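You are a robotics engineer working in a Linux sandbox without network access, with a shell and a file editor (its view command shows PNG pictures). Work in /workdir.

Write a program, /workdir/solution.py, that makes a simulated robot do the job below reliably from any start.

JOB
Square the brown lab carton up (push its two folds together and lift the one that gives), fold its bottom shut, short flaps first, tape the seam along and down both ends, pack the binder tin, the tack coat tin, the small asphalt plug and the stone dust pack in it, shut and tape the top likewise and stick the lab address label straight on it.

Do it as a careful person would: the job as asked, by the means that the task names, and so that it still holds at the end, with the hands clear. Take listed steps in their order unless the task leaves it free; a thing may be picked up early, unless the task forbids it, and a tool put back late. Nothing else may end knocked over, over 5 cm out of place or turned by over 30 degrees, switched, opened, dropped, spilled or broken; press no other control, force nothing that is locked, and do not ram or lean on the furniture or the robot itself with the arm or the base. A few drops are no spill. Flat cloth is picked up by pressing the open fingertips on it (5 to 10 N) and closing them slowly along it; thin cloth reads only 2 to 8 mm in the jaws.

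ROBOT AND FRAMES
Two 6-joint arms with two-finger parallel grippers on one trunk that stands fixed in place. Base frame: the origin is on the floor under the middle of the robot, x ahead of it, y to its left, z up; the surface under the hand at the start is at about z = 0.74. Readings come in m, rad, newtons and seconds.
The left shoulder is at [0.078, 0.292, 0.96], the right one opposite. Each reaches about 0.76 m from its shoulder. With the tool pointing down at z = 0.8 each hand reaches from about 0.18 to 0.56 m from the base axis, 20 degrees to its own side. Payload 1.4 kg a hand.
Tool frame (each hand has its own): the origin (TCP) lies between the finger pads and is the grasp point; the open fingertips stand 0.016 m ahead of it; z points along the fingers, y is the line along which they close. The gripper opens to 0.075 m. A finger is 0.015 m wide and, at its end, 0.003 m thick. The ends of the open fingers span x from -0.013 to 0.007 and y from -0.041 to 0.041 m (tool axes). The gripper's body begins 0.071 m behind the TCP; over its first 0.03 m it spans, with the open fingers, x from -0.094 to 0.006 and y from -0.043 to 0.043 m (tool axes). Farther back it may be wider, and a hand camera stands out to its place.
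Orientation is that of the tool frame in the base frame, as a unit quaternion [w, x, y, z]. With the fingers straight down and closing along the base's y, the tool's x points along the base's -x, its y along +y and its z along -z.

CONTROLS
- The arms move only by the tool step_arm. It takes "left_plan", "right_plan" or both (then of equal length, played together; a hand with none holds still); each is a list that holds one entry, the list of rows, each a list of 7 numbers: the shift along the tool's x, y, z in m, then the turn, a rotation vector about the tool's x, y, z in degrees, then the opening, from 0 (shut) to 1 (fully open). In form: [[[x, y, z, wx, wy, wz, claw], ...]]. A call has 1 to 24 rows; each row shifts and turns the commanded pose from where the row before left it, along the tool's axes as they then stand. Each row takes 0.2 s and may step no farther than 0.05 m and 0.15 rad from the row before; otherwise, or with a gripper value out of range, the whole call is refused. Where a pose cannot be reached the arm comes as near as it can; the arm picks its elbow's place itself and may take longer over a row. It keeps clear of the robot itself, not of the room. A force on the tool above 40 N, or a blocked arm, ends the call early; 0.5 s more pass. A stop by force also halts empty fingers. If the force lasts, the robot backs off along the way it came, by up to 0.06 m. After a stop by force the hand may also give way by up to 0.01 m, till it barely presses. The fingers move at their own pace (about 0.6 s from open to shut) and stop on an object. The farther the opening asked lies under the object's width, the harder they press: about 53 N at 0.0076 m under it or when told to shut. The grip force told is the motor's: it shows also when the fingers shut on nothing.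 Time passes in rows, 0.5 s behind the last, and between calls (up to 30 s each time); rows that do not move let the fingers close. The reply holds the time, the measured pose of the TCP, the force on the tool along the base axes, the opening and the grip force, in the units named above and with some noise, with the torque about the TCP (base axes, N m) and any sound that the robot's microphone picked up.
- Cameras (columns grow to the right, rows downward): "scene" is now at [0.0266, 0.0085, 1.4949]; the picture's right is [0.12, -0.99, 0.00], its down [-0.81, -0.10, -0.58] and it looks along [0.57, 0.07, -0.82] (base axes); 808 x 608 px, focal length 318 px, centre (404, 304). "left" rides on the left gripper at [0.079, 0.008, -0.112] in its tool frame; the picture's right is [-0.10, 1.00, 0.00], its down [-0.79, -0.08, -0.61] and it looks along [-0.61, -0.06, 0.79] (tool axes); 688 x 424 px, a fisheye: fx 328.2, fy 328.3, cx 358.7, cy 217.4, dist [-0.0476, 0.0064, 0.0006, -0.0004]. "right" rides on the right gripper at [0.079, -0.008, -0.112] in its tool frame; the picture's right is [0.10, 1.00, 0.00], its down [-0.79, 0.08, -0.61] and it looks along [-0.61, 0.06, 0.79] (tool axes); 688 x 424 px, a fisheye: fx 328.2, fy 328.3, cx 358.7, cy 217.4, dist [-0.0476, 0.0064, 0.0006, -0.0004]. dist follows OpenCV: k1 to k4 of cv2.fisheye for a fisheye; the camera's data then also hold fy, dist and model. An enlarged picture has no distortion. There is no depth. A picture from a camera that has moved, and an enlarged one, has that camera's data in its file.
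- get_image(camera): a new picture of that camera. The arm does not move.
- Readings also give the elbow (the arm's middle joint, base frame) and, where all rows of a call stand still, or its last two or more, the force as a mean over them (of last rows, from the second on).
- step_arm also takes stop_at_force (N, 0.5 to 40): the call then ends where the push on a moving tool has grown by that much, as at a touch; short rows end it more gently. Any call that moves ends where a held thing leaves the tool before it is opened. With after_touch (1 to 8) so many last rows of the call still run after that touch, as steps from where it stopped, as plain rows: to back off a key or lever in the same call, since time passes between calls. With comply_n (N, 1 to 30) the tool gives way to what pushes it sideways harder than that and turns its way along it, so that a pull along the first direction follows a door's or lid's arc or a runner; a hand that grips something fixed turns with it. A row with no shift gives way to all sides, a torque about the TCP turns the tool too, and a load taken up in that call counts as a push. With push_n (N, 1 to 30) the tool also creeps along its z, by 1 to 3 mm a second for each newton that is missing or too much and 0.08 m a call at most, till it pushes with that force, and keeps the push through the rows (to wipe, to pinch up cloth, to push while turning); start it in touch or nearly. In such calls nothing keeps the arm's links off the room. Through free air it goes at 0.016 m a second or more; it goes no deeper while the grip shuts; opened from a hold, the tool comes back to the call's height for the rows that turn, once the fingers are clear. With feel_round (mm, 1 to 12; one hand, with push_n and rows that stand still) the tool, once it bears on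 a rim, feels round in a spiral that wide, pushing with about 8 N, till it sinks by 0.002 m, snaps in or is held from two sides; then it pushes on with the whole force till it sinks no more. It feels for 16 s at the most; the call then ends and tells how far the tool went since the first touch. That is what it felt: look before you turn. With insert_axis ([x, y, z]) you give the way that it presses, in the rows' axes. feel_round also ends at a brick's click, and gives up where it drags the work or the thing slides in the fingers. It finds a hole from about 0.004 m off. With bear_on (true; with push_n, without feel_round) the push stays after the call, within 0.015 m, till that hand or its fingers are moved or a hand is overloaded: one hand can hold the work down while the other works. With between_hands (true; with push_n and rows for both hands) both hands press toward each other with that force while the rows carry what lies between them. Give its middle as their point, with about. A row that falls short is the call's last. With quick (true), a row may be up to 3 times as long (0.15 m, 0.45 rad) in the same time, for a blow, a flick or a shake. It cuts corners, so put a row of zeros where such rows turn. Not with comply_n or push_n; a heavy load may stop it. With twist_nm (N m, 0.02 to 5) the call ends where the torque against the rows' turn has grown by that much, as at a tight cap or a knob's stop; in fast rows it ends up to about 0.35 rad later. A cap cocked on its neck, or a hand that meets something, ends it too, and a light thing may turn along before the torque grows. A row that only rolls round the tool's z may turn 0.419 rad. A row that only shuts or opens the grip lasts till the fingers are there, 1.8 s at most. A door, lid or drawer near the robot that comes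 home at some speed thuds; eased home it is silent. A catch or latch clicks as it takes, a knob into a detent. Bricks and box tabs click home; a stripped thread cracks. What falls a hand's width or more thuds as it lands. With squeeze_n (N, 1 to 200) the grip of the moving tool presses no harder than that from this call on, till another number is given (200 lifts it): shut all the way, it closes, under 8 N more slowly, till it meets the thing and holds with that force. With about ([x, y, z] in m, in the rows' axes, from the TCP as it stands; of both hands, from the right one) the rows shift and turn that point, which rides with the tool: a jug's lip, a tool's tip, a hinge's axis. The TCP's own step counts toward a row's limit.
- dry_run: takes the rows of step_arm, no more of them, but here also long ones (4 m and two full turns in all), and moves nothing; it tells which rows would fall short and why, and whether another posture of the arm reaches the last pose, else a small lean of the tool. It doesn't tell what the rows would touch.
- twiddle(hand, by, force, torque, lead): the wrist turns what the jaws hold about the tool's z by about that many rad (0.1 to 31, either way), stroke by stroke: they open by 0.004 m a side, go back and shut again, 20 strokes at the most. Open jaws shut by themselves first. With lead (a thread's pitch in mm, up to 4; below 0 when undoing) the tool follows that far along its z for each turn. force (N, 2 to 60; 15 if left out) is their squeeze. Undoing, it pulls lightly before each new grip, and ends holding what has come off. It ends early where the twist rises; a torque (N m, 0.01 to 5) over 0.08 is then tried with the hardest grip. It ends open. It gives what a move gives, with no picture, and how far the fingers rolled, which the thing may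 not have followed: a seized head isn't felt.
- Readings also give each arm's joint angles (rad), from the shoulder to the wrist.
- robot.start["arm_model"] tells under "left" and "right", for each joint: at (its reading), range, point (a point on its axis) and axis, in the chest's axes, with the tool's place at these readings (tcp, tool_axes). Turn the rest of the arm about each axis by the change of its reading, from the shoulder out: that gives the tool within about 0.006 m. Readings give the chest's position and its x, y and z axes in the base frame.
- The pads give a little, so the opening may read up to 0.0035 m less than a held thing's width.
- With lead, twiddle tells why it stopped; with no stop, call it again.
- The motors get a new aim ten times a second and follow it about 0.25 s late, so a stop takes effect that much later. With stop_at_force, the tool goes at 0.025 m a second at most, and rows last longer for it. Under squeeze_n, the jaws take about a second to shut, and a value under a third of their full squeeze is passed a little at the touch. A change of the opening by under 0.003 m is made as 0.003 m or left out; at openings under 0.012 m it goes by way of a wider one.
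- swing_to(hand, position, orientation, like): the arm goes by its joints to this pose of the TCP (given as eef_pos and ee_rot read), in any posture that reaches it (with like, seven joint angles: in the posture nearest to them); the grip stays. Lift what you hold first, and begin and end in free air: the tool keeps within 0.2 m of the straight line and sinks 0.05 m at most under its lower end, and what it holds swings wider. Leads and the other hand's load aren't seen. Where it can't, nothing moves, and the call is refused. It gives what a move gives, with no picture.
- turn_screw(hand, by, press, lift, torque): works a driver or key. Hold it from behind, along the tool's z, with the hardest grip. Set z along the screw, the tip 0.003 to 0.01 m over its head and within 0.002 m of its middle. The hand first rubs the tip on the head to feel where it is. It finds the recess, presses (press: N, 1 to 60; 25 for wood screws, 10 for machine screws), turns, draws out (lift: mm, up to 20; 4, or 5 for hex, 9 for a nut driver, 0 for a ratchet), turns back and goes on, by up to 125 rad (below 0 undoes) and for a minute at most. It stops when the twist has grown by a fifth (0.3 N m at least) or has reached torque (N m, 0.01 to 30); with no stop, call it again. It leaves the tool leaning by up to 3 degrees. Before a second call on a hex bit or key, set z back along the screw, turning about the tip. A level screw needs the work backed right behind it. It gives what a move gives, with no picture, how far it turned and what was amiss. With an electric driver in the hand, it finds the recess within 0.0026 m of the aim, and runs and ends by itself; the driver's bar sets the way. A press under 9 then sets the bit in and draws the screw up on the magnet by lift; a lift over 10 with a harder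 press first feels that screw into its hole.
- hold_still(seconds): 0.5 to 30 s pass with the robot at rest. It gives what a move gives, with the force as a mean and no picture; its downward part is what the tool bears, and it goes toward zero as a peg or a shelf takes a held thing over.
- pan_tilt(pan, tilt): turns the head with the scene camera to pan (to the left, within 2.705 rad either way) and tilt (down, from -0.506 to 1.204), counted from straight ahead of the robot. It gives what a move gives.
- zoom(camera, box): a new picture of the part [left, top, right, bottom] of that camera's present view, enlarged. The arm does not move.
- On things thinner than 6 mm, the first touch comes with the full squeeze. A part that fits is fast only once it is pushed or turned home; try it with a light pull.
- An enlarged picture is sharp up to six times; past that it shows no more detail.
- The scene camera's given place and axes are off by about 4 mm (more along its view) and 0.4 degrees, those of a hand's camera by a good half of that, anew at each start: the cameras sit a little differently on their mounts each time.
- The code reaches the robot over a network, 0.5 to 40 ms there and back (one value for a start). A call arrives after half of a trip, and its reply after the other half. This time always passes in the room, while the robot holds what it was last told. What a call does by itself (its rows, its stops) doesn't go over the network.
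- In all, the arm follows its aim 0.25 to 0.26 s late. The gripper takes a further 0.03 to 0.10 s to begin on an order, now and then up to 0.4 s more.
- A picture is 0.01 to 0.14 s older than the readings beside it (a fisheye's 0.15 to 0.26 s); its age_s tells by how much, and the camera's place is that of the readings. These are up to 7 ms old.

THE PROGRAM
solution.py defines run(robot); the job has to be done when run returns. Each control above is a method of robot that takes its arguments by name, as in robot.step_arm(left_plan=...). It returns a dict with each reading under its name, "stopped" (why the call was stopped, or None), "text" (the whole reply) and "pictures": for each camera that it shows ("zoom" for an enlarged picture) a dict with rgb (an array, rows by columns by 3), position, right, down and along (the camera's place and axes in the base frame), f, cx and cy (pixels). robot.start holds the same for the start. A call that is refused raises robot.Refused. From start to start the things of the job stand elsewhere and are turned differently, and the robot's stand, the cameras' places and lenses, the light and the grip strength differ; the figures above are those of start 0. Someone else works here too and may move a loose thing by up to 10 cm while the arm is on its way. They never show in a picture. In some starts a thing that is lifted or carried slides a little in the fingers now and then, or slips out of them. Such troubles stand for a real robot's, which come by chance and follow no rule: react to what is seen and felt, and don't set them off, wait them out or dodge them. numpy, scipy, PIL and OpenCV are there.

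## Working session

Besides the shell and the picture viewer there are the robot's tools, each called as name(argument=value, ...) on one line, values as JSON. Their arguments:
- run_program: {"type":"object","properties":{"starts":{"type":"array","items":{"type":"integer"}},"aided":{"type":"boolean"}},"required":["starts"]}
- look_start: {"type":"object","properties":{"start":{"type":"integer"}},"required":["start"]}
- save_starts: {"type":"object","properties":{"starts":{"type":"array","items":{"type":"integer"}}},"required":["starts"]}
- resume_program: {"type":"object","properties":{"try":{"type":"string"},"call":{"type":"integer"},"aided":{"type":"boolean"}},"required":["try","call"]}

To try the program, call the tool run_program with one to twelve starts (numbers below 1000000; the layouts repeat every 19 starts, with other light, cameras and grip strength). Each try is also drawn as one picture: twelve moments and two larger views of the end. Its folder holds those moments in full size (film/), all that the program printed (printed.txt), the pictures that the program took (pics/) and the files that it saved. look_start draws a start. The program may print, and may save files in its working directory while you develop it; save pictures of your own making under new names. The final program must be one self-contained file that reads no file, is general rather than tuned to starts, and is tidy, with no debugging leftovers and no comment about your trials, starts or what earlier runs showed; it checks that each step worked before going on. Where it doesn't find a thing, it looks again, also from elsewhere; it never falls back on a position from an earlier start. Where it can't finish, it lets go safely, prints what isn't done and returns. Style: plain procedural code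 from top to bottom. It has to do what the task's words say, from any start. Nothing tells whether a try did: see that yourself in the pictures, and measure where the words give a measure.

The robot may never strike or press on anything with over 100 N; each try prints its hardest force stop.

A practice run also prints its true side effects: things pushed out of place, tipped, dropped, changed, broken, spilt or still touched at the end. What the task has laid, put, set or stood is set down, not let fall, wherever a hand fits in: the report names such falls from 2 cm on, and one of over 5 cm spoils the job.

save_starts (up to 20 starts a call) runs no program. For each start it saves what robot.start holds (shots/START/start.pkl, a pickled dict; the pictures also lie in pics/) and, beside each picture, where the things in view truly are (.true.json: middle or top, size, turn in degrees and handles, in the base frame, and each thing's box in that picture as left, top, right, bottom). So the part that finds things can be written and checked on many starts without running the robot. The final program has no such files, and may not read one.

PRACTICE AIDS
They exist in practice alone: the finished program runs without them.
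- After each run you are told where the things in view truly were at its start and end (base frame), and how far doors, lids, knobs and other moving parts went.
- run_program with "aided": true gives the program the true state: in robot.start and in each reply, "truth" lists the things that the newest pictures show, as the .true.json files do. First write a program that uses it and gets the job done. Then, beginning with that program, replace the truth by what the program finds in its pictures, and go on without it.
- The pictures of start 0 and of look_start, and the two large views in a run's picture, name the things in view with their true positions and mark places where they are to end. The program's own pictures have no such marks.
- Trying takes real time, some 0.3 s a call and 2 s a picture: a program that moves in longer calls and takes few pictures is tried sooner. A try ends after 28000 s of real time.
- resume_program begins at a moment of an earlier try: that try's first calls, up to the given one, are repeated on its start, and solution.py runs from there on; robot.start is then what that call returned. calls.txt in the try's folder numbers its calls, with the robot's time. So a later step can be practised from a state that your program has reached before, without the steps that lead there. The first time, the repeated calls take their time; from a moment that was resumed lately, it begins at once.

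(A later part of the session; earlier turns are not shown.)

run_program(starts=[135,136,137,140,141,143,145,146,148,149,150,151], aided=true)

```text
start 135: the program ran to its end; ended at 1225 s after 682 calls; force stops 0; side effects: none; picture: runs/086_start135/film.png
truly, at the start (base frame, m): binder tin middle [0.487, 0.138, 0.758], turned 17.0 degrees; brown lab carton inside top [0.265, 0.185, 0.828], turned -90.0 degrees; tack coat tin middle [0.569, -0.209, 0.758], turned -170.0 degrees; small asphalt plug middle [0.502, 0.033, 0.759], turned -97.0 degrees; stone dust pack middle [0.525, 0.234, 0.757], turned -140.0 degrees; lab address label middle [0.305, 0.43, 0.815], turned -90.0 degrees; red tape gun middle [0.316, -0.221, 0.769], turned 10.0 degrees; brown lab carton left wall middle [0.31, 0.225, 0.749], turned to 2.0 degrees (shut 90.0, open 0.0); brown lab carton left bottom flap middle [0.22, 0.225, 0.749], turned to 0.0 degrees (shut 90.0, open 0.0); label feeder middle [0.331, 0.43, 0.777], turned -90.0 degrees; brown lab carton front bottom flap middle [0.216, 0.185, 0.742], turned to 0.0 degrees (shut 90.0, open 0.0); brown lab carton left top flap middle [0.4, 0.225, 0.749], turned to 0.0 degrees (shut 90.0, open 0.0); brown lab carton front top flap middle [0.404, 0.185, 0.742], turned to 0.0 degrees (shut 90.0, open 0.0); brown lab carton back wall middle [0.31, 0.015, 0.752], turned to 178.0 degrees (shut 90.0, open 0.0); brown lab carton back bottom flap middle [0.216, 0.015, 0.752], turned to 0.0 degrees (shut 90.0, open 0.0); brown lab carton back top flap middle [0.404, 0.015, 0.752], turned to 0.0 degrees (shut 90.0, open 0.0)
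truly, at the end (base frame, m): brown lab carton middle [0.5, -0.149, 0.792], turned -90.0 degrees; lab address label middle [0.368, -0.147, 0.845], turned -180.0 degrees; red tape gun middle [0.235, -0.552, 0.769], turned 50.0 degrees; label feeder middle [0.331, 0.43, 0.777], turned -90.0 degrees; brown lab carton right wall middle [0.413, -0.276, 0.792], turned to 89.2 degrees (shut 90.0, open 0.0); brown lab carton right top flap middle [0.413, -0.233, 0.839], turned to 90.0 degrees (shut 90.0, open 0.0)
truly, parts that move: brown lab carton left wall turns from 90 (shut) to 0 (open) degrees: 2 at the start, 2 to 135 on the way, 89.2 at the end; brown lab carton left bottom flap turns from 90 (shut) to 0 (open) degrees: 0 at the start, 0 to 153.7 on the way, 89.7 at the end; brown lab carton front bottom flap turns from 90 (shut) to 0 (open) degrees: 0 at the start, 0 to 90.4 on the way, 90 at the end; brown lab carton left top flap turns from 90 (shut) to 0 (open) degrees: 0 at the start, 0 to 156.7 on the way, 94.8 at the end; brown lab carton front top flap turns from 90 (shut) to 0 (open) degrees: 0 at the start, -3.2 to 90.5 on the way, 90.2 at the end; brown lab carton back wall turns from 90 (shut) to 0 (open) degrees: 178 at the start, 45 to 178 on the way, 90.8 at the end; brown lab carton back bottom flap turns from 90 (shut) to 0 (open) degrees: 0 at the start, 0 to 90.4 on the way, 90 at the end; brown lab carton back top flap turns from 90 (shut) to 0 (open) degrees: 0 at the start, 0 to 90.6 on the way, 90.3 at the end
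FAILED stick the label on it

start 136: the program ran to its end; ended at 1222 s after 679 calls; force stops 0; side effects: none; picture: runs/086_start136/film.png
truly, at the start (base frame, m): binder tin middle [0.54, 0.124, 0.758], turned 32.0 degrees; brown lab carton inside top [0.27, 0.059, 0.828], turned -87.0 degrees; tack coat tin middle [0.613, -0.465, 0.758], turned 55.0 degrees; small asphalt plug middle [0.649, -0.342, 0.759], turned 49.0 degrees; stone dust pack middle [0.528, 0.357, 0.757], turned -125.0 degrees; lab address label middle [0.306, 0.287, 0.815], turned -82.0 degrees; brown lab carton left wall middle [0.313, 0.101, 0.749], turned to 2.0 degrees (shut 90.0, open 0.0); label feeder middle [0.331, 0.291, 0.777], turned -82.0 degrees; brown lab carton left bottom flap middle [0.223, 0.097, 0.749], turned to 0.0 degrees (shut 90.0, open 0.0); red tape gun middle [0.322, -0.344, 0.769], turned 6.0 degrees; brown lab carton left top flap middle [0.403, 0.106, 0.749], turned to 0.0 degrees (shut 90.0, open 0.0); brown lab carton front bottom flap middle [0.221, 0.056, 0.742], turned to 0.0 degrees (shut 90.0, open 0.0); brown lab carton front top flap middle [0.409, 0.066, 0.742], turned to 0.0 degrees (shut 90.0, open 0.0); brown lab carton back wall middle [0.324, -0.108, 0.752], turned to 178.0 degrees (shut 90.0, open 0.0); brown lab carton back bottom flap middle [0.23, -0.113, 0.752], turned to 0.0 degrees (shut 90.0, open 0.0); brown lab carton back top flap middle [0.417, -0.104, 0.752], turned to 0.0 degrees (shut 90.0, open 0.0)
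truly, at the end (base frame, m): brown lab carton middle [0.497, -0.148, 0.792], turned -92.0 degrees; lab address label middle [0.359, -0.151, 0.845], turned 178.0 degrees; red tape gun middle [0.21, -0.613, 0.769], turned 27.0 degrees; label feeder middle [0.331, 0.291, 0.777], turned -82.0 degrees; brown lab carton right wall middle [0.406, -0.275, 0.792], turned to 87.7 degrees (shut 90.0, open 0.0); brown lab carton right top flap middle [0.406, -0.232, 0.839], turned to 89.9 degrees (shut 90.0, open 0.0)
truly, parts that move: brown lab carton left wall turns from 90 (shut) to 0 (open) degrees: 2 at the start, 2 to 135 on the way, 87.7 at the end; brown lab carton left bottom flap turns from 90 (shut) to 0 (open) degrees: 0 at the start, 0 to 151.9 on the way, 89.8 at the end; brown lab carton left top flap turns from 90 (shut) to 0 (open) degrees: 0 at the start, 0 to 149.2 on the way, 90.1 at the end; brown lab carton front bottom flap turns from 90 (shut) to 0 (open) degrees: 0 at the start, -0.9 to 90.3 on the way, 90 at the end; brown lab carton front top flap turns from 90 (shut) to 0 (open) degrees: 0 at the start, -2.2 to 90.3 on the way, 90.2 at the end; brown lab carton back wall turns from 90 (shut) to 0 (open) degrees: 178 at the start, 45 to 178 on the way, 92.3 at the end; brown lab carton back bottom flap turns from 90 (shut) to 0 (open) degrees: 0 at the start, 0 to 90.3 on the way, 89.9 at the end; brown lab carton back top flap turns from 90 (shut) to 0 (open) degrees: 0 at the start, -2.5 to 90.3 on the way, 90.2 at the end
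FAILED stick the label on it

start 137: the program ran to its end; ended at 258 s after 233 calls; force stops 0; side effects: none; picture: runs/086_start137/film.png
truly, at the start (base frame, m): brown lab carton middle [0.41, 0.085, 0.742], turned -90.0 degrees; binder tin middle [0.669, 0.335, 0.758], turned -121.0 degrees; brown lab carton inside top [0.365, 0.085, 0.828], turned -90.0 degrees; tack coat tin middle [0.685, -0.439, 0.758], turned 27.0 degrees; small asphalt plug middle [0.619, 0.047, 0.759], turned 9.0 degrees; stone dust pack middle [0.559, 0.416, 0.757], turned -168.0 degrees; lab address label middle [0.405, 0.33, 0.815], turned -90.0 degrees; brown lab carton back bottom flap middle [0.316, -0.085, 0.752], turned to 0.0 degrees (shut 90.0, open 0.0); brown lab carton back wall middle [0.41, -0.085, 0.752], turned to 178.0 degrees (shut 90.0, open 0.0); brown lab carton front bottom flap middle [0.316, 0.085, 0.742], turned to 0.0 degrees (shut 90.0, open 0.0); brown lab carton left bottom flap middle [0.32, 0.125, 0.749], turned to 0.0 degrees (shut 90.0, open 0.0); brown lab carton left wall middle [0.41, 0.125, 0.749], turned to 2.0 degrees (shut 90.0, open 0.0); brown lab carton back top flap middle [0.504, -0.085, 0.752], turned to 0.0 degrees (shut 90.0, open 0.0); label feeder middle [0.431, 0.33, 0.777], turned -90.0 degrees; brown lab carton front top flap middle [0.504, 0.085, 0.742], turned to 0.0 degrees (shut 90.0, open 0.0); red tape gun middle [0.416, -0.321, 0.769], turned 10.0 degrees
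truly, at the end (base frame, m): brown lab carton middle [0.335, -0.03, 0.742], turned -91.0 degrees; binder tin middle [0.669, 0.335, 0.758], turned -121.0 degrees; brown lab carton inside top [0.29, -0.03, 0.828], turned -91.0 degrees; tack coat tin middle [0.685, -0.439, 0.758], turned 27.0 degrees; small asphalt plug middle [0.619, 0.047, 0.759], turned 9.0 degrees; stone dust pack middle [0.559, 0.416, 0.757], turned -168.0 degrees; lab address label middle [0.405, 0.33, 0.815], turned -90.0 degrees; red tape gun middle [0.267, -0.631, 0.769], turned 20.0 degrees; label feeder middle [0.431, 0.33, 0.777], turned -90.0 degrees; brown lab carton right bottom flap middle [0.243, -0.239, 0.745], turned to -0.0 degrees (shut 90.0, open 0.0); brown lab carton right wall middle [0.333, -0.24, 0.745], turned to 2.0 degrees (shut 90.0, open 0.0); brown lab carton back bottom flap middle [0.239, -0.199, 0.751], turned to 0.4 degrees (shut 90.0, open 0.0)
truly, parts that move: brown lab carton back bottom flap turns from 90 (shut) to 0 (open) degrees: 0 at the start, 0 to 0.4 on the way, 0.4 at the end; brown lab carton back wall turns from 90 (shut) to 0 (open) degrees: 178 at the start, 178 to 178 on the way, 178 at the end; brown lab carton front bottom flap turns from 90 (shut) to 0 (open) degrees: 0 at the start, 0 to 0 on the way, 0 at the end; brown lab carton left bottom flap turns from 90 (shut) to 0 (open) degrees: 0 at the start, 0 to 0.1 on the way, 0.1 at the end; brown lab carton left wall turns from 90 (shut) to 0 (open) degrees: 2 at the start, 2 to 2 on the way, 2 at the end; brown lab carton back top flap turns from 90 (shut) to 0 (open) degrees: 0 at the start, 0 to 0.4 on the way, 0.4 at the end; brown lab carton front top flap turns from 90 (shut) to 0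 (open) degrees: 0 at the start, 0 to 0 on the way, 0 at the end; brown lab carton left top flap turns from 90 (shut) to 0 (open) degrees: 0 at the start, 0 to 0.1 on the way, 0.1 at the end
FAILED square the carton up

start 140: the program ran to its end; ended at 644 s after 350 calls; force stops 0; side effects: none; picture: runs/086_start140/film.png
truly, at the start (base frame, m): brown lab carton middle [0.359, 0.018, 0.742], turned -74.0 degrees; binder tin middle [0.655, 0.188, 0.758], turned -65.0 degrees; brown lab carton inside top [0.316, 0.006, 0.828], turned -74.0 degrees; tack coat tin middle [0.535, -0.553, 0.758], turned 60.0 degrees; small asphalt plug middle [0.681, -0.452, 0.759], turned 163.0 degrees; stone dust pack middle [0.707, 0.271, 0.757], turned 6.0 degrees; lab address label middle [0.426, 0.268, 0.815], turned -97.0 degrees; red tape gun middle [0.426, -0.363, 0.769], turned 9.0 degrees; label feeder middle [0.451, 0.265, 0.777], turned -97.0 degrees; brown lab carton right bottom flap middle [0.33, -0.209, 0.745], turned to -0.0 degrees (shut 90.0, open 0.0); brown lab carton back bottom flap middle [0.315, -0.171, 0.752], turned to 0.0 degrees (shut 90.0, open 0.0); brown lab carton back wall middle [0.406, -0.146, 0.752], turned to 178.0 degrees (shut 90.0, open 0.0)
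truly, at the end (base frame, m): brown lab carton middle [0.481, -0.115, 0.792], turned -91.0 degrees; binder tin middle [0.678, 0.211, 0.768], turned -96.0 degrees; tack coat tin middle [0.535, -0.553, 0.758], turned 60.0 degrees; small asphalt plug middle [0.681, -0.452, 0.759], turned 163.0 degrees; stone dust pack middle [0.707, 0.271, 0.757], turned 6.0 degrees; lab address label middle [0.426, 0.268, 0.815], turned -97.0 degrees; red tape gun middle [0.295, -0.653, 0.769], turned 35.0 degrees; brown lab carton right top flap middle [0.393, -0.242, 0.882], turned to 0.0 degrees (shut 90.0, open 0.0); brown lab carton right wall middle [0.393, -0.242, 0.792], turned to 89.3 degrees (shut 90.0, open 0.0); brown lab carton back top flap middle [0.308, -0.115, 0.886], turned to 0.3 degrees (shut 90.0, open 0.0)
truly, parts that move: brown lab carton right bottom flap turns from 90 (shut) to 0 (open) degrees: -0 at the start, -0 to 148.8 on the way, 90 at the end; brown lab carton back bottom flap turns from 90 (shut) to 0 (open) degrees: 0 at the start, 0 to 90.3 on the way, 89.9 at the end; brown lab carton back wall turns from 90 (shut) to 0 (open) degrees: 178 at the start, 45 to 178 on the way, 90.7 at the end; brown lab carton left top flap turns from 90 (shut) to 0 (open) degrees: 0 at the start, 0 to 1.5 on the way, 1 at the end; brown lab carton front top flap turns from 90 (shut) to 0 (open) degrees: 0 at the start, -3.4 to 0.8 on the way, 0.5 at the end; brown lab carton back top flap turns from 90 (shut) to 0 (open) degrees: 0 at the start, 0 to 4 on the way, 0.3 at the end; brown lab carton left wall turns from 90 (shut) to 0 (open) degrees: 2 at the start, 2 to 135 on the way, 89.3 at the end; brown lab carton right top flap turns from 90 (shut) to 0 (open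) degrees: -0 at the start, -0 to -0 on the way, 0 at the end
FAILED pack the binder tin

start 141: the program ran to its end; ended at 1401 s after 782 calls; force stops 0; side effects: none; picture: runs/086_start141/film.png
truly, at the start (base frame, m): brown lab carton middle [0.309, 0.019, 0.742], turned -68.0 degrees; binder tin middle [0.521, 0.065, 0.758], turned 112.0 degrees; brown lab carton inside top [0.268, 0.002, 0.828], turned -68.0 degrees; tack coat tin middle [0.735, -0.369, 0.758], turned -139.0 degrees; small asphalt plug middle [0.556, -0.046, 0.759], turned 47.0 degrees; stone dust pack middle [0.498, 0.401, 0.757], turned -98.0 degrees; lab address label middle [0.254, 0.316, 0.815], turned -107.0 degrees; label feeder middle [0.279, 0.309, 0.777], turned -107.0 degrees; brown lab carton front bottom flap middle [0.222, -0.016, 0.742], turned to 0.0 degrees (shut 90.0, open 0.0); brown lab carton left bottom flap middle [0.211, 0.023, 0.749], turned to 0.0 degrees (shut 90.0, open 0.0); brown lab carton back bottom flap middle [0.286, -0.174, 0.752], turned to 0.0 degrees (shut 90.0, open 0.0); brown lab carton left top flap middle [0.377, 0.09, 0.749], turned to 0.0 degrees (shut 90.0, open 0.0); brown lab carton left wall middle [0.294, 0.056, 0.749], turned to 2.0 degrees (shut 90.0, open 0.0); brown lab carton back wall middle [0.373, -0.138, 0.752], turned to 178.0 degrees (shut 90.0, open 0.0); brown lab carton front top flap middle [0.396, 0.054, 0.742], turned to 0.0 degrees (shut 90.0, open 0.0); brown lab carton back top flap middle [0.46, -0.103, 0.752], turned to 0.0 degrees (shut 90.0, open 0.0)
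truly, at the end (base frame, m): brown lab carton middle [0.499, -0.151, 0.792], turned -90.0 degrees; lab address label middle [0.371, -0.131, 0.845], turned 180.0 degrees; red tape gun middle [0.287, -0.616, 0.769], turned 34.0 degrees; label feeder middle [0.278, 0.309, 0.777], turned -107.0 degrees; brown lab carton right wall middle [0.412, -0.278, 0.792], turned to 90.1 degrees (shut 90.0, open 0.0); brown lab carton right top flap middle [0.412, -0.235, 0.839], turned to 90.0 degrees (shut 90.0, open 0.0)
truly, parts that move: brown lab carton front bottom flap turns from 90 (shut) to 0 (open) degrees: 0 at the start, 0 to 90.4 on the way, 90 at the end; brown lab carton left bottom flap turns from 90 (shut) to 0 (open) degrees: 0 at the start, 0 to 153.3 on the way, 89.7 at the end; brown lab carton back bottom flap turns from 90 (shut) to 0 (open) degrees: 0 at the start, 0 to 90.4 on the way, 90 at the end; brown lab carton left top flap turns from 90 (shut) to 0 (open) degrees: 0 at the start, 0 to 151.7 on the way, 91.7 at the end; brown lab carton left wall turns from 90 (shut) to 0 (open) degrees: 2 at the start, 2 to 135 on the way, 90.1 at the end; brown lab carton back wall turns from 90 (shut) to 0 (open) degrees: 178 at the start, 45 to 178 on the way, 89.9 at the end; brown lab carton front top flap turns from 90 (shut) to 0 (open) degrees: 0 at the start, -2.2 to 90.4 on the way, 90.2 at the end; brown lab carton back top flap turns from 90 (shut) to 0 (open) degrees: 0 at the start, 0 to 90.4 on the way, 90.3 at the end
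FAILED stick the label on it

start 143: the program ran to its end; ended at 1366 s after 773 calls; force stops 0; side effects: none; picture: runs/086_start143/film.png
truly, at the start (base frame, m): brown lab carton middle [0.328, 0.208, 0.742], turned -90.0 degrees; binder tin middle [0.347, 0.547, 0.758], turned -78.0 degrees; brown lab carton inside top [0.283, 0.208, 0.828], turned -90.0 degrees; tack coat tin middle [0.656, -0.29, 0.758], turned 117.0 degrees; small asphalt plug middle [0.56, -0.188, 0.759], turned -101.0 degrees; stone dust pack middle [0.513, 0.344, 0.757], turned -96.0 degrees; lab address label middle [0.294, 0.417, 0.815], turned -88.0 degrees; label feeder middle [0.32, 0.418, 0.777], turned -88.0 degrees; brown lab carton back bottom flap middle [0.235, 0.038, 0.752], turned to 0.0 degrees (shut 90.0, open 0.0); brown lab carton back wall middle [0.329, 0.039, 0.752], turned to 178.0 degrees (shut 90.0, open 0.0); brown lab carton left wall middle [0.328, 0.249, 0.749], turned to 2.0 degrees (shut 90.0, open 0.0); brown lab carton left bottom flap middle [0.238, 0.248, 0.749], turned to 0.0 degrees (shut 90.0, open 0.0); brown lab carton back top flap middle [0.423, 0.039, 0.752], turned to 0.0 degrees (shut 90.0, open 0.0); brown lab carton left top flap middle [0.418, 0.249, 0.749], turned to 0.0 degrees (shut 90.0, open 0.0); brown lab carton front bottom flap middle [0.234, 0.208, 0.742], turned to 0.0 degrees (shut 90.0, open 0.0); brown lab carton front top flap middle [0.422, 0.209, 0.742], turned to 0.0 degrees (shut 90.0, open 0.0)
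truly, at the end (base frame, m): brown lab carton middle [0.498, -0.149, 0.792], turned -90.0 degrees; lab address label middle [0.376, -0.146, 0.845], turned -180.0 degrees; red tape gun middle [0.238, -0.535, 0.769], turned 49.0 degrees; label feeder middle [0.32, 0.418, 0.777], turned -88.0 degrees; brown lab carton right wall middle [0.411, -0.275, 0.792], turned to 89.9 degrees (shut 90.0, open 0.0); brown lab carton right top flap middle [0.411, -0.232, 0.839], turned to 90.0 degrees (shut 90.0, open 0.0)
truly, parts that move: brown lab carton back bottom flap turns from 90 (shut) to 0 (open) degrees: 0 at the start, 0 to 90.3 on the way, 90 at the end; brown lab carton back wall turns from 90 (shut) to 0 (open) degrees: 178 at the start, 45 to 178 on the way, 90.1 at the end; brown lab carton left wall turns from 90 (shut) to 0 (open) degrees: 2 at the start, 2 to 135 on the way, 89.9 at the end; brown lab carton left bottom flap turns from 90 (shut) to 0 (open) degrees: 0 at the start, 0 to 151.7 on the way, 89.7 at the end; brown lab carton back top flap turns from 90 (shut) to 0 (open) degrees: 0 at the start, 0 to 90.4 on the way, 90.3 at the end; brown lab carton left top flap turns from 90 (shut) to 0 (open) degrees: 0 at the start, 0 to 151.9 on the way, 91.8 at the end; brown lab carton front bottom flap turns from 90 (shut) to 0 (open) degrees: 0 at the start, 0 to 90.4 on the way, 90 at the end; brown lab carton front top flap turns from 90 (shut) to 0 (open) degrees: 0 at the start, -2.4 to 90.4 on the way, 90.2 at the end
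FAILED stick the label on it

start 145: the program ran to its end; ended at 1097 s after 636 calls; force stops 0; side effects: none; picture: runs/086_start145/film.png
truly, at the start (base frame, m): brown lab carton middle [0.282, 0.156, 0.742], turned -84.0 degrees; binder tin middle [0.532, 0.199, 0.758], turned -29.0 degrees; brown lab carton inside top [0.237, 0.151, 0.828], turned -84.0 degrees; tack coat tin middle [0.542, -0.246, 0.758], turned -83.0 degrees; small asphalt plug middle [0.532, 0.101, 0.759], turned -101.0 degrees; stone dust pack middle [0.634, 0.309, 0.757], turned -11.0 degrees; lab address label middle [0.377, 0.385, 0.815], turned -95.0 degrees; brown lab carton back wall middle [0.3, -0.013, 0.752], turned to 178.0 degrees (shut 90.0, open 0.0); brown lab carton back bottom flap middle [0.206, -0.023, 0.752], turned to 0.0 degrees (shut 90.0, open 0.0); label feeder middle [0.403, 0.382, 0.777], turned -95.0 degrees; brown lab carton left wall middle [0.278, 0.195, 0.749], turned to 2.0 degrees (shut 90.0, open 0.0); brown lab carton back top flap middle [0.393, -0.004, 0.752], turned to 0.0 degrees (shut 90.0, open 0.0); brown lab carton left top flap middle [0.367, 0.205, 0.749], turned to 0.0 degrees (shut 90.0, open 0.0); brown lab carton front top flap middle [0.375, 0.165, 0.742], turned to 0.0 degrees (shut 90.0, open 0.0); brown lab carton left bottom flap middle [0.188, 0.186, 0.749], turned to 0.0 degrees (shut 90.0, open 0.0); brown lab carton front bottom flap middle [0.188, 0.146, 0.742], turned to 0.0 degrees (shut 90.0, open 0.0)
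truly, at the end (base frame, m): brown lab carton middle [0.435, -0.127, 0.915], turned -90.0 degrees; binder tin middle [0.363, 0.131, 0.758], turned -46.0 degrees; tack coat tin middle [0.557, -0.371, 0.758], turned -98.0 degrees; small asphalt plug middle [0.532, 0.101, 0.759], turned -101.0 degrees; stone dust pack middle [0.634, 0.309, 0.757], turned -11.0 degrees; lab address label middle [0.377, 0.385, 0.815], turned -95.0 degrees; red tape gun middle [0.255, -0.591, 0.769], turned 20.0 degrees; label feeder middle [0.403, 0.382, 0.777], turned -95.0 degrees; brown lab carton right top flap middle [0.346, -0.25, 0.829], turned to 1.2 degrees (shut 90.0, open 0.0); brown lab carton right wall middle [0.436, -0.25, 0.828], turned to 92.1 degrees (shut 90.0, open 0.0); brown lab carton front top flap middle [0.341, -0.127, 0.915], turned to 0.9 degrees (shut 90.0, open 0.0)
truly, parts that move: brown lab carton back wall turns from 90 (shut) to 0 (open) degrees: 178 at the start, 45 to 178 on the way, 87.9 at the end; brown lab carton back bottom flap turns from 90 (shut) to 0 (open) degrees: 0 at the start, 0 to 90.3 on the way, 51.2 at the end; brown lab carton left wall turns from 90 (shut) to 0 (open) degrees: 2 at the start, 2 to 135 on the way, 92.1 at the end; brown lab carton back top flap turns from 90 (shut) to 0 (open) degrees: 0 at the start, 0 to 3.8 on the way, 1.2 at the end; brown lab carton left top flap turns from 90 (shut) to 0 (open) degrees: 0 at the start, 0 to 3.1 on the way, 1.2 at the end; brown lab carton front top flap turns from 90 (shut) to 0 (open) degrees: 0 at the start, -1.7 to 1.1 on the way, 0.9 at the end; brown lab carton left bottom flap turns from 90 (shut) to 0 (open) degrees: 0 at the start, 0 to 150.3 on the way, 88.9 at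 the end; brown lab carton front bottom flap turns from 90 (shut) to 0 (open) degrees: 0 at the start, -0.3 to 90.3 on the way, 51.1 at the end
FAILED pack the binder tin

start 146: the program ran to its end; ended at 995 s after 591 calls; force stops 0; side effects: none; picture: runs/086_start146/film.png
truly, at the start (base frame, m): brown lab carton middle [0.3, 0.156, 0.742], turned -78.0 degrees; binder tin middle [0.473, 0.306, 0.758], turned -99.0 degrees; brown lab carton inside top [0.257, 0.147, 0.828], turned -78.0 degrees; tack coat tin middle [0.552, -0.271, 0.758], turned -71.0 degrees; small asphalt plug middle [0.519, 0.143, 0.759], turned -48.0 degrees; stone dust pack middle [0.46, 0.507, 0.757], turned 3.0 degrees; lab address label middle [0.289, 0.402, 0.815], turned -126.0 degrees; label feeder middle [0.31, 0.387, 0.777], turned -126.0 degrees; brown lab carton back bottom flap middle [0.245, -0.03, 0.752], turned to 0.0 degrees (shut 90.0, open 0.0); brown lab carton back wall middle [0.336, -0.01, 0.752], turned to 178.0 degrees (shut 90.0, open 0.0); brown lab carton left wall middle [0.292, 0.195, 0.749], turned to 2.0 degrees (shut 90.0, open 0.0); brown lab carton left top flap middle [0.38, 0.214, 0.749], turned to 0.0 degrees (shut 90.0, open 0.0); brown lab carton back top flap middle [0.428, 0.01, 0.752], turned to 0.0 degrees (shut 90.0, open 0.0); brown lab carton front bottom flap middle [0.209, 0.136, 0.742], turned to 0.0 degrees (shut 90.0, open 0.0); brown lab carton left bottom flap middle [0.204, 0.176, 0.749], turned to 0.0 degrees (shut 90.0, open 0.0); brown lab carton front top flap middle [0.392, 0.176, 0.742], turned to 0.0 degrees (shut 90.0, open 0.0)
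truly, at the end (base frame, m): brown lab carton middle [0.491, -0.119, 0.793], turned -92.0 degrees; binder tin middle [0.443, -0.116, 0.762], turned 172.0 degrees; tack coat tin middle [0.553, -0.312, 0.758], turned -83.0 degrees; small asphalt plug middle [0.519, 0.143, 0.759], turned -48.0 degrees; lab address label middle [0.289, 0.402, 0.815], turned -126.0 degrees; red tape gun middle [0.253, -0.586, 0.769], turned 22.0 degrees; label feeder middle [0.31, 0.387, 0.777], turned -126.0 degrees; brown lab carton right top flap middle [0.399, -0.242, 0.883], turned to 0.0 degrees (shut 90.0, open 0.0); brown lab carton right wall middle [0.399, -0.242, 0.793], turned to 90.1 degrees (shut 90.0, open 0.0)
truly, parts that move: brown lab carton back bottom flap turns from 90 (shut) to 0 (open) degrees: 0 at the start, 0 to 90.3 on the way, 89.8 at the end; brown lab carton back wall turns from 90 (shut) to 0 (open) degrees: 178 at the start, 45 to 178 on the way, 89.9 at the end; brown lab carton left wall turns from 90 (shut) to 0 (open) degrees: 2 at the start, 2 to 135 on the way, 90.1 at the end; brown lab carton left top flap turns from 90 (shut) to 0 (open) degrees: 0 at the start, 0 to 2.3 on the way, 1 at the end; brown lab carton back top flap turns from 90 (shut) to 0 (open) degrees: 0 at the start, -0.2 to 2.7 on the way, 0.5 at the end; brown lab carton front bottom flap turns from 90 (shut) to 0 (open) degrees: 0 at the start, 0 to 90.3 on the way, 90.2 at the end; brown lab carton left bottom flap turns from 90 (shut) to 0 (open) degrees: 0 at the start, 0 to 151.3 on the way, 89.9 at the end; brown lab carton front top flap turns from 90 (shut) to 0 (open) degrees: 0 at the start, -2.6 to 1.4 on the way, -1.5 at the end
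FAILED pack the tack coat tin

start 148: the program ran to its end; ended at 1503 s after 872 calls; force stops 8, the hardest at 40 N; side effects: none; picture: runs/086_start148/film.png
truly, at the start (base frame, m): binder tin middle [0.568, 0.136, 0.758], turned -117.0 degrees; brown lab carton inside top [0.327, 0.138, 0.828], turned -97.0 degrees; tack coat tin middle [0.683, -0.219, 0.758], turned -133.0 degrees; small asphalt plug middle [0.639, -0.422, 0.759], turned 140.0 degrees; stone dust pack middle [0.604, 0.483, 0.757], turned 136.0 degrees; lab address label middle [0.438, 0.444, 0.815], turned -106.0 degrees; brown lab carton back bottom flap middle [0.258, -0.025, 0.752], turned to 0.0 degrees (shut 90.0, open 0.0); brown lab carton back wall middle [0.351, -0.036, 0.752], turned to 178.0 degrees (shut 90.0, open 0.0); brown lab carton left bottom flap middle [0.286, 0.183, 0.749], turned to 0.0 degrees (shut 90.0, open 0.0); brown lab carton left wall middle [0.376, 0.173, 0.749], turned to 2.0 degrees (shut 90.0, open 0.0); brown lab carton back top flap middle [0.444, -0.047, 0.752], turned to 0.0 degrees (shut 90.0, open 0.0); brown lab carton front bottom flap middle [0.278, 0.144, 0.742], turned to 0.0 degrees (shut 90.0, open 0.0); brown lab carton left top flap middle [0.465, 0.162, 0.749], turned to 0.0 degrees (shut 90.0, open 0.0); red tape gun middle [0.37, -0.275, 0.769], turned 10.0 degrees; brown lab carton front top flap middle [0.464, 0.122, 0.742], turned to 0.0 degrees (shut 90.0, open 0.0); label feeder middle [0.463, 0.437, 0.777], turned -106.0 degrees
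truly, at the end (base frame, m): brown lab carton middle [0.485, -0.173, 0.792], turned -96.0 degrees; tack coat tin middle [0.442, -0.166, 0.797], turned -57.0 degrees; lab address label middle [0.352, -0.147, 0.874], turned 179.0 degrees; red tape gun middle [0.339, -0.578, 0.769], turned 29.0 degrees; brown lab carton right wall middle [0.386, -0.292, 0.792], turned to 88.9 degrees (shut 90.0, open 0.0); brown lab carton right top flap middle [0.39, -0.249, 0.84], turned to 88.3 degrees (shut 90.0, open 0.0); label feeder middle [0.463, 0.437, 0.777], turned -106.0 degrees; brown lab carton back top flap middle [0.347, -0.162, 0.869], turned to 53.5 degrees (shut 90.0, open 0.0); brown lab carton right bottom flap middle [0.39, -0.249, 0.745], turned to 89.7 degrees (shut 90.0, open 0.0); brown lab carton back wall middle [0.312, -0.159, 0.792], turned to 91.1 degrees (shut 90.0, open 0.0); brown lab carton front top flap middle [0.451, -0.169, 0.869], turned to 53.4 degrees (shut 90.0, open 0.0)
truly, parts that move: brown lab carton back bottom flap turns from 90 (shut) to 0 (open) degrees: 0 at the start, 0 to 90.3 on the way, 90 at the end; brown lab carton back wall turns from 90 (shut) to 0 (open) degrees: 178 at the start, 45 to 178 on the way, 91.1 at the end; brown lab carton left bottom flap turns from 90 (shut) to 0 (open) degrees: 0 at the start, 0 to 152 on the way, 89.7 at the end; brown lab carton left wall turns from 90 (shut) to 0 (open) degrees: 2 at the start, 2 to 135 on the way, 88.9 at the end; brown lab carton back top flap turns from 90 (shut) to 0 (open) degrees: 0 at the start, 0 to 90.4 on the way, 53.5 at the end; brown lab carton front bottom flap turns from 90 (shut) to 0 (open) degrees: 0 at the start, 0 to 90.3 on the way, 90 at the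 end; brown lab carton left top flap turns from 90 (shut) to 0 (open) degrees: 0 at the start, 0 to 156.8 on the way, 94.6 at the end; brown lab carton front top flap turns from 90 (shut) to 0 (open) degrees: 0 at the start, -5.5 to 90.5 on the way, 53.4 at the end
FAILED stick the label on it

start 149: the program ran to its end; ended at 1229 s after 690 calls; force stops 0; side effects: none; picture: runs/086_start149/film.png
truly, at the start (base frame, m): brown lab carton middle [0.41, 0.135, 0.742], turned -90.0 degrees; binder tin middle [0.312, 0.409, 0.758], turned 113.0 degrees; brown lab carton inside top [0.365, 0.135, 0.828], turned -90.0 degrees; tack coat tin middle [0.579, -0.419, 0.758], turned -116.0 degrees; small asphalt plug middle [0.667, -0.263, 0.759], turned -162.0 degrees; stone dust pack middle [0.609, 0.333, 0.757], turned -176.0 degrees; lab address label middle [0.405, 0.38, 0.815], turned -90.0 degrees; brown lab carton back bottom flap middle [0.316, -0.035, 0.752], turned to 0.0 degrees (shut 90.0, open 0.0); brown lab carton back wall middle [0.41, -0.035, 0.752], turned to 178.0 degrees (shut 90.0, open 0.0); brown lab carton front bottom flap middle [0.316, 0.135, 0.742], turned to 0.0 degrees (shut 90.0, open 0.0); brown lab carton left bottom flap middle [0.32, 0.175, 0.749], turned to 0.0 degrees (shut 90.0, open 0.0); brown lab carton back top flap middle [0.504, -0.035, 0.752], turned to 0.0 degrees (shut 90.0, open 0.0); brown lab carton left wall middle [0.41, 0.175, 0.749], turned to 2.0 degrees (shut 90.0, open 0.0); label feeder middle [0.431, 0.38, 0.777], turned -90.0 degrees; red tape gun middle [0.416, -0.271, 0.769], turned 10.0 degrees; brown lab carton front top flap middle [0.504, 0.135, 0.742], turned to 0.0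 degrees (shut 90.0, open 0.0)
truly, at the end (base frame, m): brown lab carton middle [0.499, -0.151, 0.792], turned -92.0 degrees; lab address label middle [0.372, -0.15, 0.845], turned -180.0 degrees; red tape gun middle [0.314, -0.595, 0.769], turned 29.0 degrees; label feeder middle [0.431, 0.38, 0.777], turned -90.0 degrees; brown lab carton right wall middle [0.408, -0.278, 0.792], turned to 88.2 degrees (shut 90.0, open 0.0); brown lab carton right top flap middle [0.408, -0.235, 0.839], turned to 90.0 degrees (shut 90.0, open 0.0)
truly, parts that move: brown lab carton back bottom flap turns from 90 (shut) to 0 (open) degrees: 0 at the start, 0 to 90.3 on the way, 89.9 at the end; brown lab carton back wall turns from 90 (shut) to 0 (open) degrees: 178 at the start, 45 to 178 on the way, 91.8 at the end; brown lab carton front bottom flap turns from 90 (shut) to 0 (open) degrees: 0 at the start, 0 to 90.4 on the way, 90 at the end; brown lab carton left bottom flap turns from 90 (shut) to 0 (open) degrees: 0 at the start, 0 to 156.7 on the way, 90.8 at the end; brown lab carton back top flap turns from 90 (shut) to 0 (open) degrees: 0 at the start, -5.6 to 90.3 on the way, 90.3 at the end; brown lab carton left wall turns from 90 (shut) to 0 (open) degrees: 2 at the start, 2 to 135 on the way, 88.2 at the end; brown lab carton front top flap turns from 90 (shut) to 0 (open) degrees: 0 at the start, -2.3 to 90.4 on the way, 90.2 at the end; brown lab carton left top flap turns from 90 (shut) to 0 (open) degrees: 0 at the start, 0 to 155.1 on the way, 93.9 at the end
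FAILED stick the label on it

start 150: the program ran to its end; ended at 1479 s after 899 calls; force stops 0; side effects: none; picture: runs/086_start150/film.png
truly, at the start (base frame, m): brown lab carton middle [0.32, 0.037, 0.742], turned -88.0 degrees; binder tin middle [0.544, 0.196, 0.758], turned -95.0 degrees; brown lab carton inside top [0.275, 0.035, 0.828], turned -88.0 degrees; tack coat tin middle [0.454, -0.572, 0.758], turned 105.0 degrees; small asphalt plug middle [0.574, 0.062, 0.759], turned 178.0 degrees; stone dust pack middle [0.644, 0.351, 0.757], turned 139.0 degrees; lab address label middle [0.388, 0.285, 0.815], turned -55.0 degrees; label feeder middle [0.409, 0.3, 0.777], turned -55.0 degrees; brown lab carton back wall middle [0.327, -0.133, 0.752], turned to 178.0 degrees (shut 90.0, open 0.0); brown lab carton back bottom flap middle [0.233, -0.136, 0.752], turned to 0.0 degrees (shut 90.0, open 0.0); brown lab carton back top flap middle [0.421, -0.129, 0.752], turned to 0.0 degrees (shut 90.0, open 0.0); brown lab carton left top flap middle [0.408, 0.081, 0.749], turned to 0.0 degrees (shut 90.0, open 0.0); brown lab carton left wall middle [0.318, 0.077, 0.749], turned to 2.0 degrees (shut 90.0, open 0.0); brown lab carton front bottom flap middle [0.226, 0.033, 0.742], turned to 0.0 degrees (shut 90.0, open 0.0); brown lab carton front top flap middle [0.414, 0.041, 0.742], turned to 0.0 degrees (shut 90.0, open 0.0); brown lab carton left bottom flap middle [0.228, 0.074, 0.749], turned to 0.0 degrees (shut 90.0, open 0.0)
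truly, at the end (base frame, m): brown lab carton middle [0.494, -0.143, 0.792], turned -91.0 degrees; lab address label middle [0.364, -0.141, 0.845], turned 179.0 degrees; red tape gun middle [0.27, -0.613, 0.769], turned 51.0 degrees; brown lab carton right wall middle [0.404, -0.271, 0.792], turned to 87.9 degrees (shut 90.0, open 0.0); brown lab carton right top flap middle [0.404, -0.228, 0.839], turned to 89.9 degrees (shut 90.0, open 0.0); label feeder middle [0.409, 0.3, 0.777], turned -55.0 degrees
truly, parts that move: brown lab carton back wall turns from 90 (shut) to 0 (open) degrees: 178 at the start, 45 to 178 on the way, 92.1 at the end; brown lab carton back bottom flap turns from 90 (shut) to 0 (open) degrees: 0 at the start, 0 to 90.3 on the way, 89.9 at the end; brown lab carton back top flap turns from 90 (shut) to 0 (open) degrees: 0 at the start, 0 to 90.3 on the way, 90.2 at the end; brown lab carton left top flap turns from 90 (shut) to 0 (open) degrees: 0 at the start, 0 to 153.3 on the way, 92.7 at the end; brown lab carton left wall turns from 90 (shut) to 0 (open) degrees: 2 at the start, 2 to 135 on the way, 87.9 at the end; brown lab carton front bottom flap turns from 90 (shut) to 0 (open) degrees: 0 at the start, -1.2 to 90.3 on the way, 90 at the end; brown lab carton front top flap turns from 90 (shut) to 0 (open) degrees: 0 at the start, -3.6 to 90.4 on the way, 90.2 at the end; brown lab carton left bottom flap turns from 90 (shut) to 0 (open) degrees: 0 at the start, 0 to 152.4 on the way, 89.7 at the end
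FAILED stick the label on it

start 151: the program ran to its end; ended at 1252 s after 691 calls; force stops 1, the hardest at 40 N; side effects: none; picture: runs/086_start151/film.png
truly, at the start (base frame, m): brown lab carton middle [0.31, 0.035, 0.742], turned -90.0 degrees; binder tin middle [0.567, 0.276, 0.758], turned -70.0 degrees; brown lab carton inside top [0.265, 0.035, 0.828], turned -90.0 degrees; tack coat tin middle [0.532, -0.224, 0.758], turned 24.0 degrees; small asphalt plug middle [0.568, -0.425, 0.759], turned 172.0 degrees; stone dust pack middle [0.447, 0.361, 0.757], turned 159.0 degrees; lab address label middle [0.305, 0.28, 0.815], turned -90.0 degrees; red tape gun middle [0.316, -0.371, 0.769], turned 10.0 degrees; label feeder middle [0.331, 0.28, 0.777], turned -90.0 degrees; brown lab carton right wall middle [0.31, -0.175, 0.745], turned to 2.0 degrees (shut 90.0, open 0.0); brown lab carton right bottom flap middle [0.22, -0.175, 0.745], turned to -0.0 degrees (shut 90.0, open 0.0); brown lab carton right top flap middle [0.4, -0.175, 0.745], turned to -0.0 degrees (shut 90.0, open 0.0); brown lab carton back wall middle [0.31, -0.135, 0.752], turned to 178.0 degrees (shut 90.0, open 0.0); brown lab carton back bottom flap middle [0.216, -0.135, 0.752], turned to 0.0 degrees (shut 90.0, open 0.0); brown lab carton back top flap middle [0.404, -0.135, 0.752], turned to 0.0 degrees (shut 90.0, open 0.0)
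truly, at the end (base frame, m): brown lab carton middle [0.493, -0.149, 0.792], turned -90.0 degrees; lab address label middle [0.364, -0.135, 0.845], turned -180.0 degrees; red tape gun middle [0.212, -0.614, 0.769], turned 28.0 degrees; label feeder middle [0.331, 0.28, 0.777], turned -90.0 degrees; brown lab carton right wall middle [0.406, -0.277, 0.792], turned to 89.4 degrees (shut 90.0, open 0.0); brown lab carton right top flap middle [0.406, -0.233, 0.839], turned to 90.6 degrees (shut 90.0, open 0.0)
truly, parts that move: brown lab carton right wall turns from 90 (shut) to 0 (open) degrees: 2 at the start, 2 to 135 on the way, 89.4 at the end; brown lab carton right bottom flap turns from 90 (shut) to 0 (open) degrees: -0 at the start, -0 to 143.9 on the way, 89.7 at the end; brown lab carton right top flap turns from 90 (shut) to 0 (open) degrees: -0 at the start, -0 to 149.8 on the way, 90.6 at the end; brown lab carton back wall turns from 90 (shut) to 0 (open) degrees: 178 at the start, 45 to 178 on the way, 90.6 at the end; brown lab carton back bottom flap turns from 90 (shut) to 0 (open) degrees: 0 at the start, -1.3 to 90.3 on the way, 90 at the end; brown lab carton back top flap turns from 90 (shut) to 0 (open) degrees: 0 at the start, 0 to 90.4 on the way, 90.3 at the end; brown lab carton left top flap turns from 90 (shut) to 0 (open) degrees: 0 at the start, 0 to 151.5 on the way, 91.6 at the end; brown lab carton front top flap turns from 90 (shut) to 0 (open) degrees: 0 at the start, -2.5 to 90.4 on the way, 90.2 at the end
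FAILED stick the label on it
```

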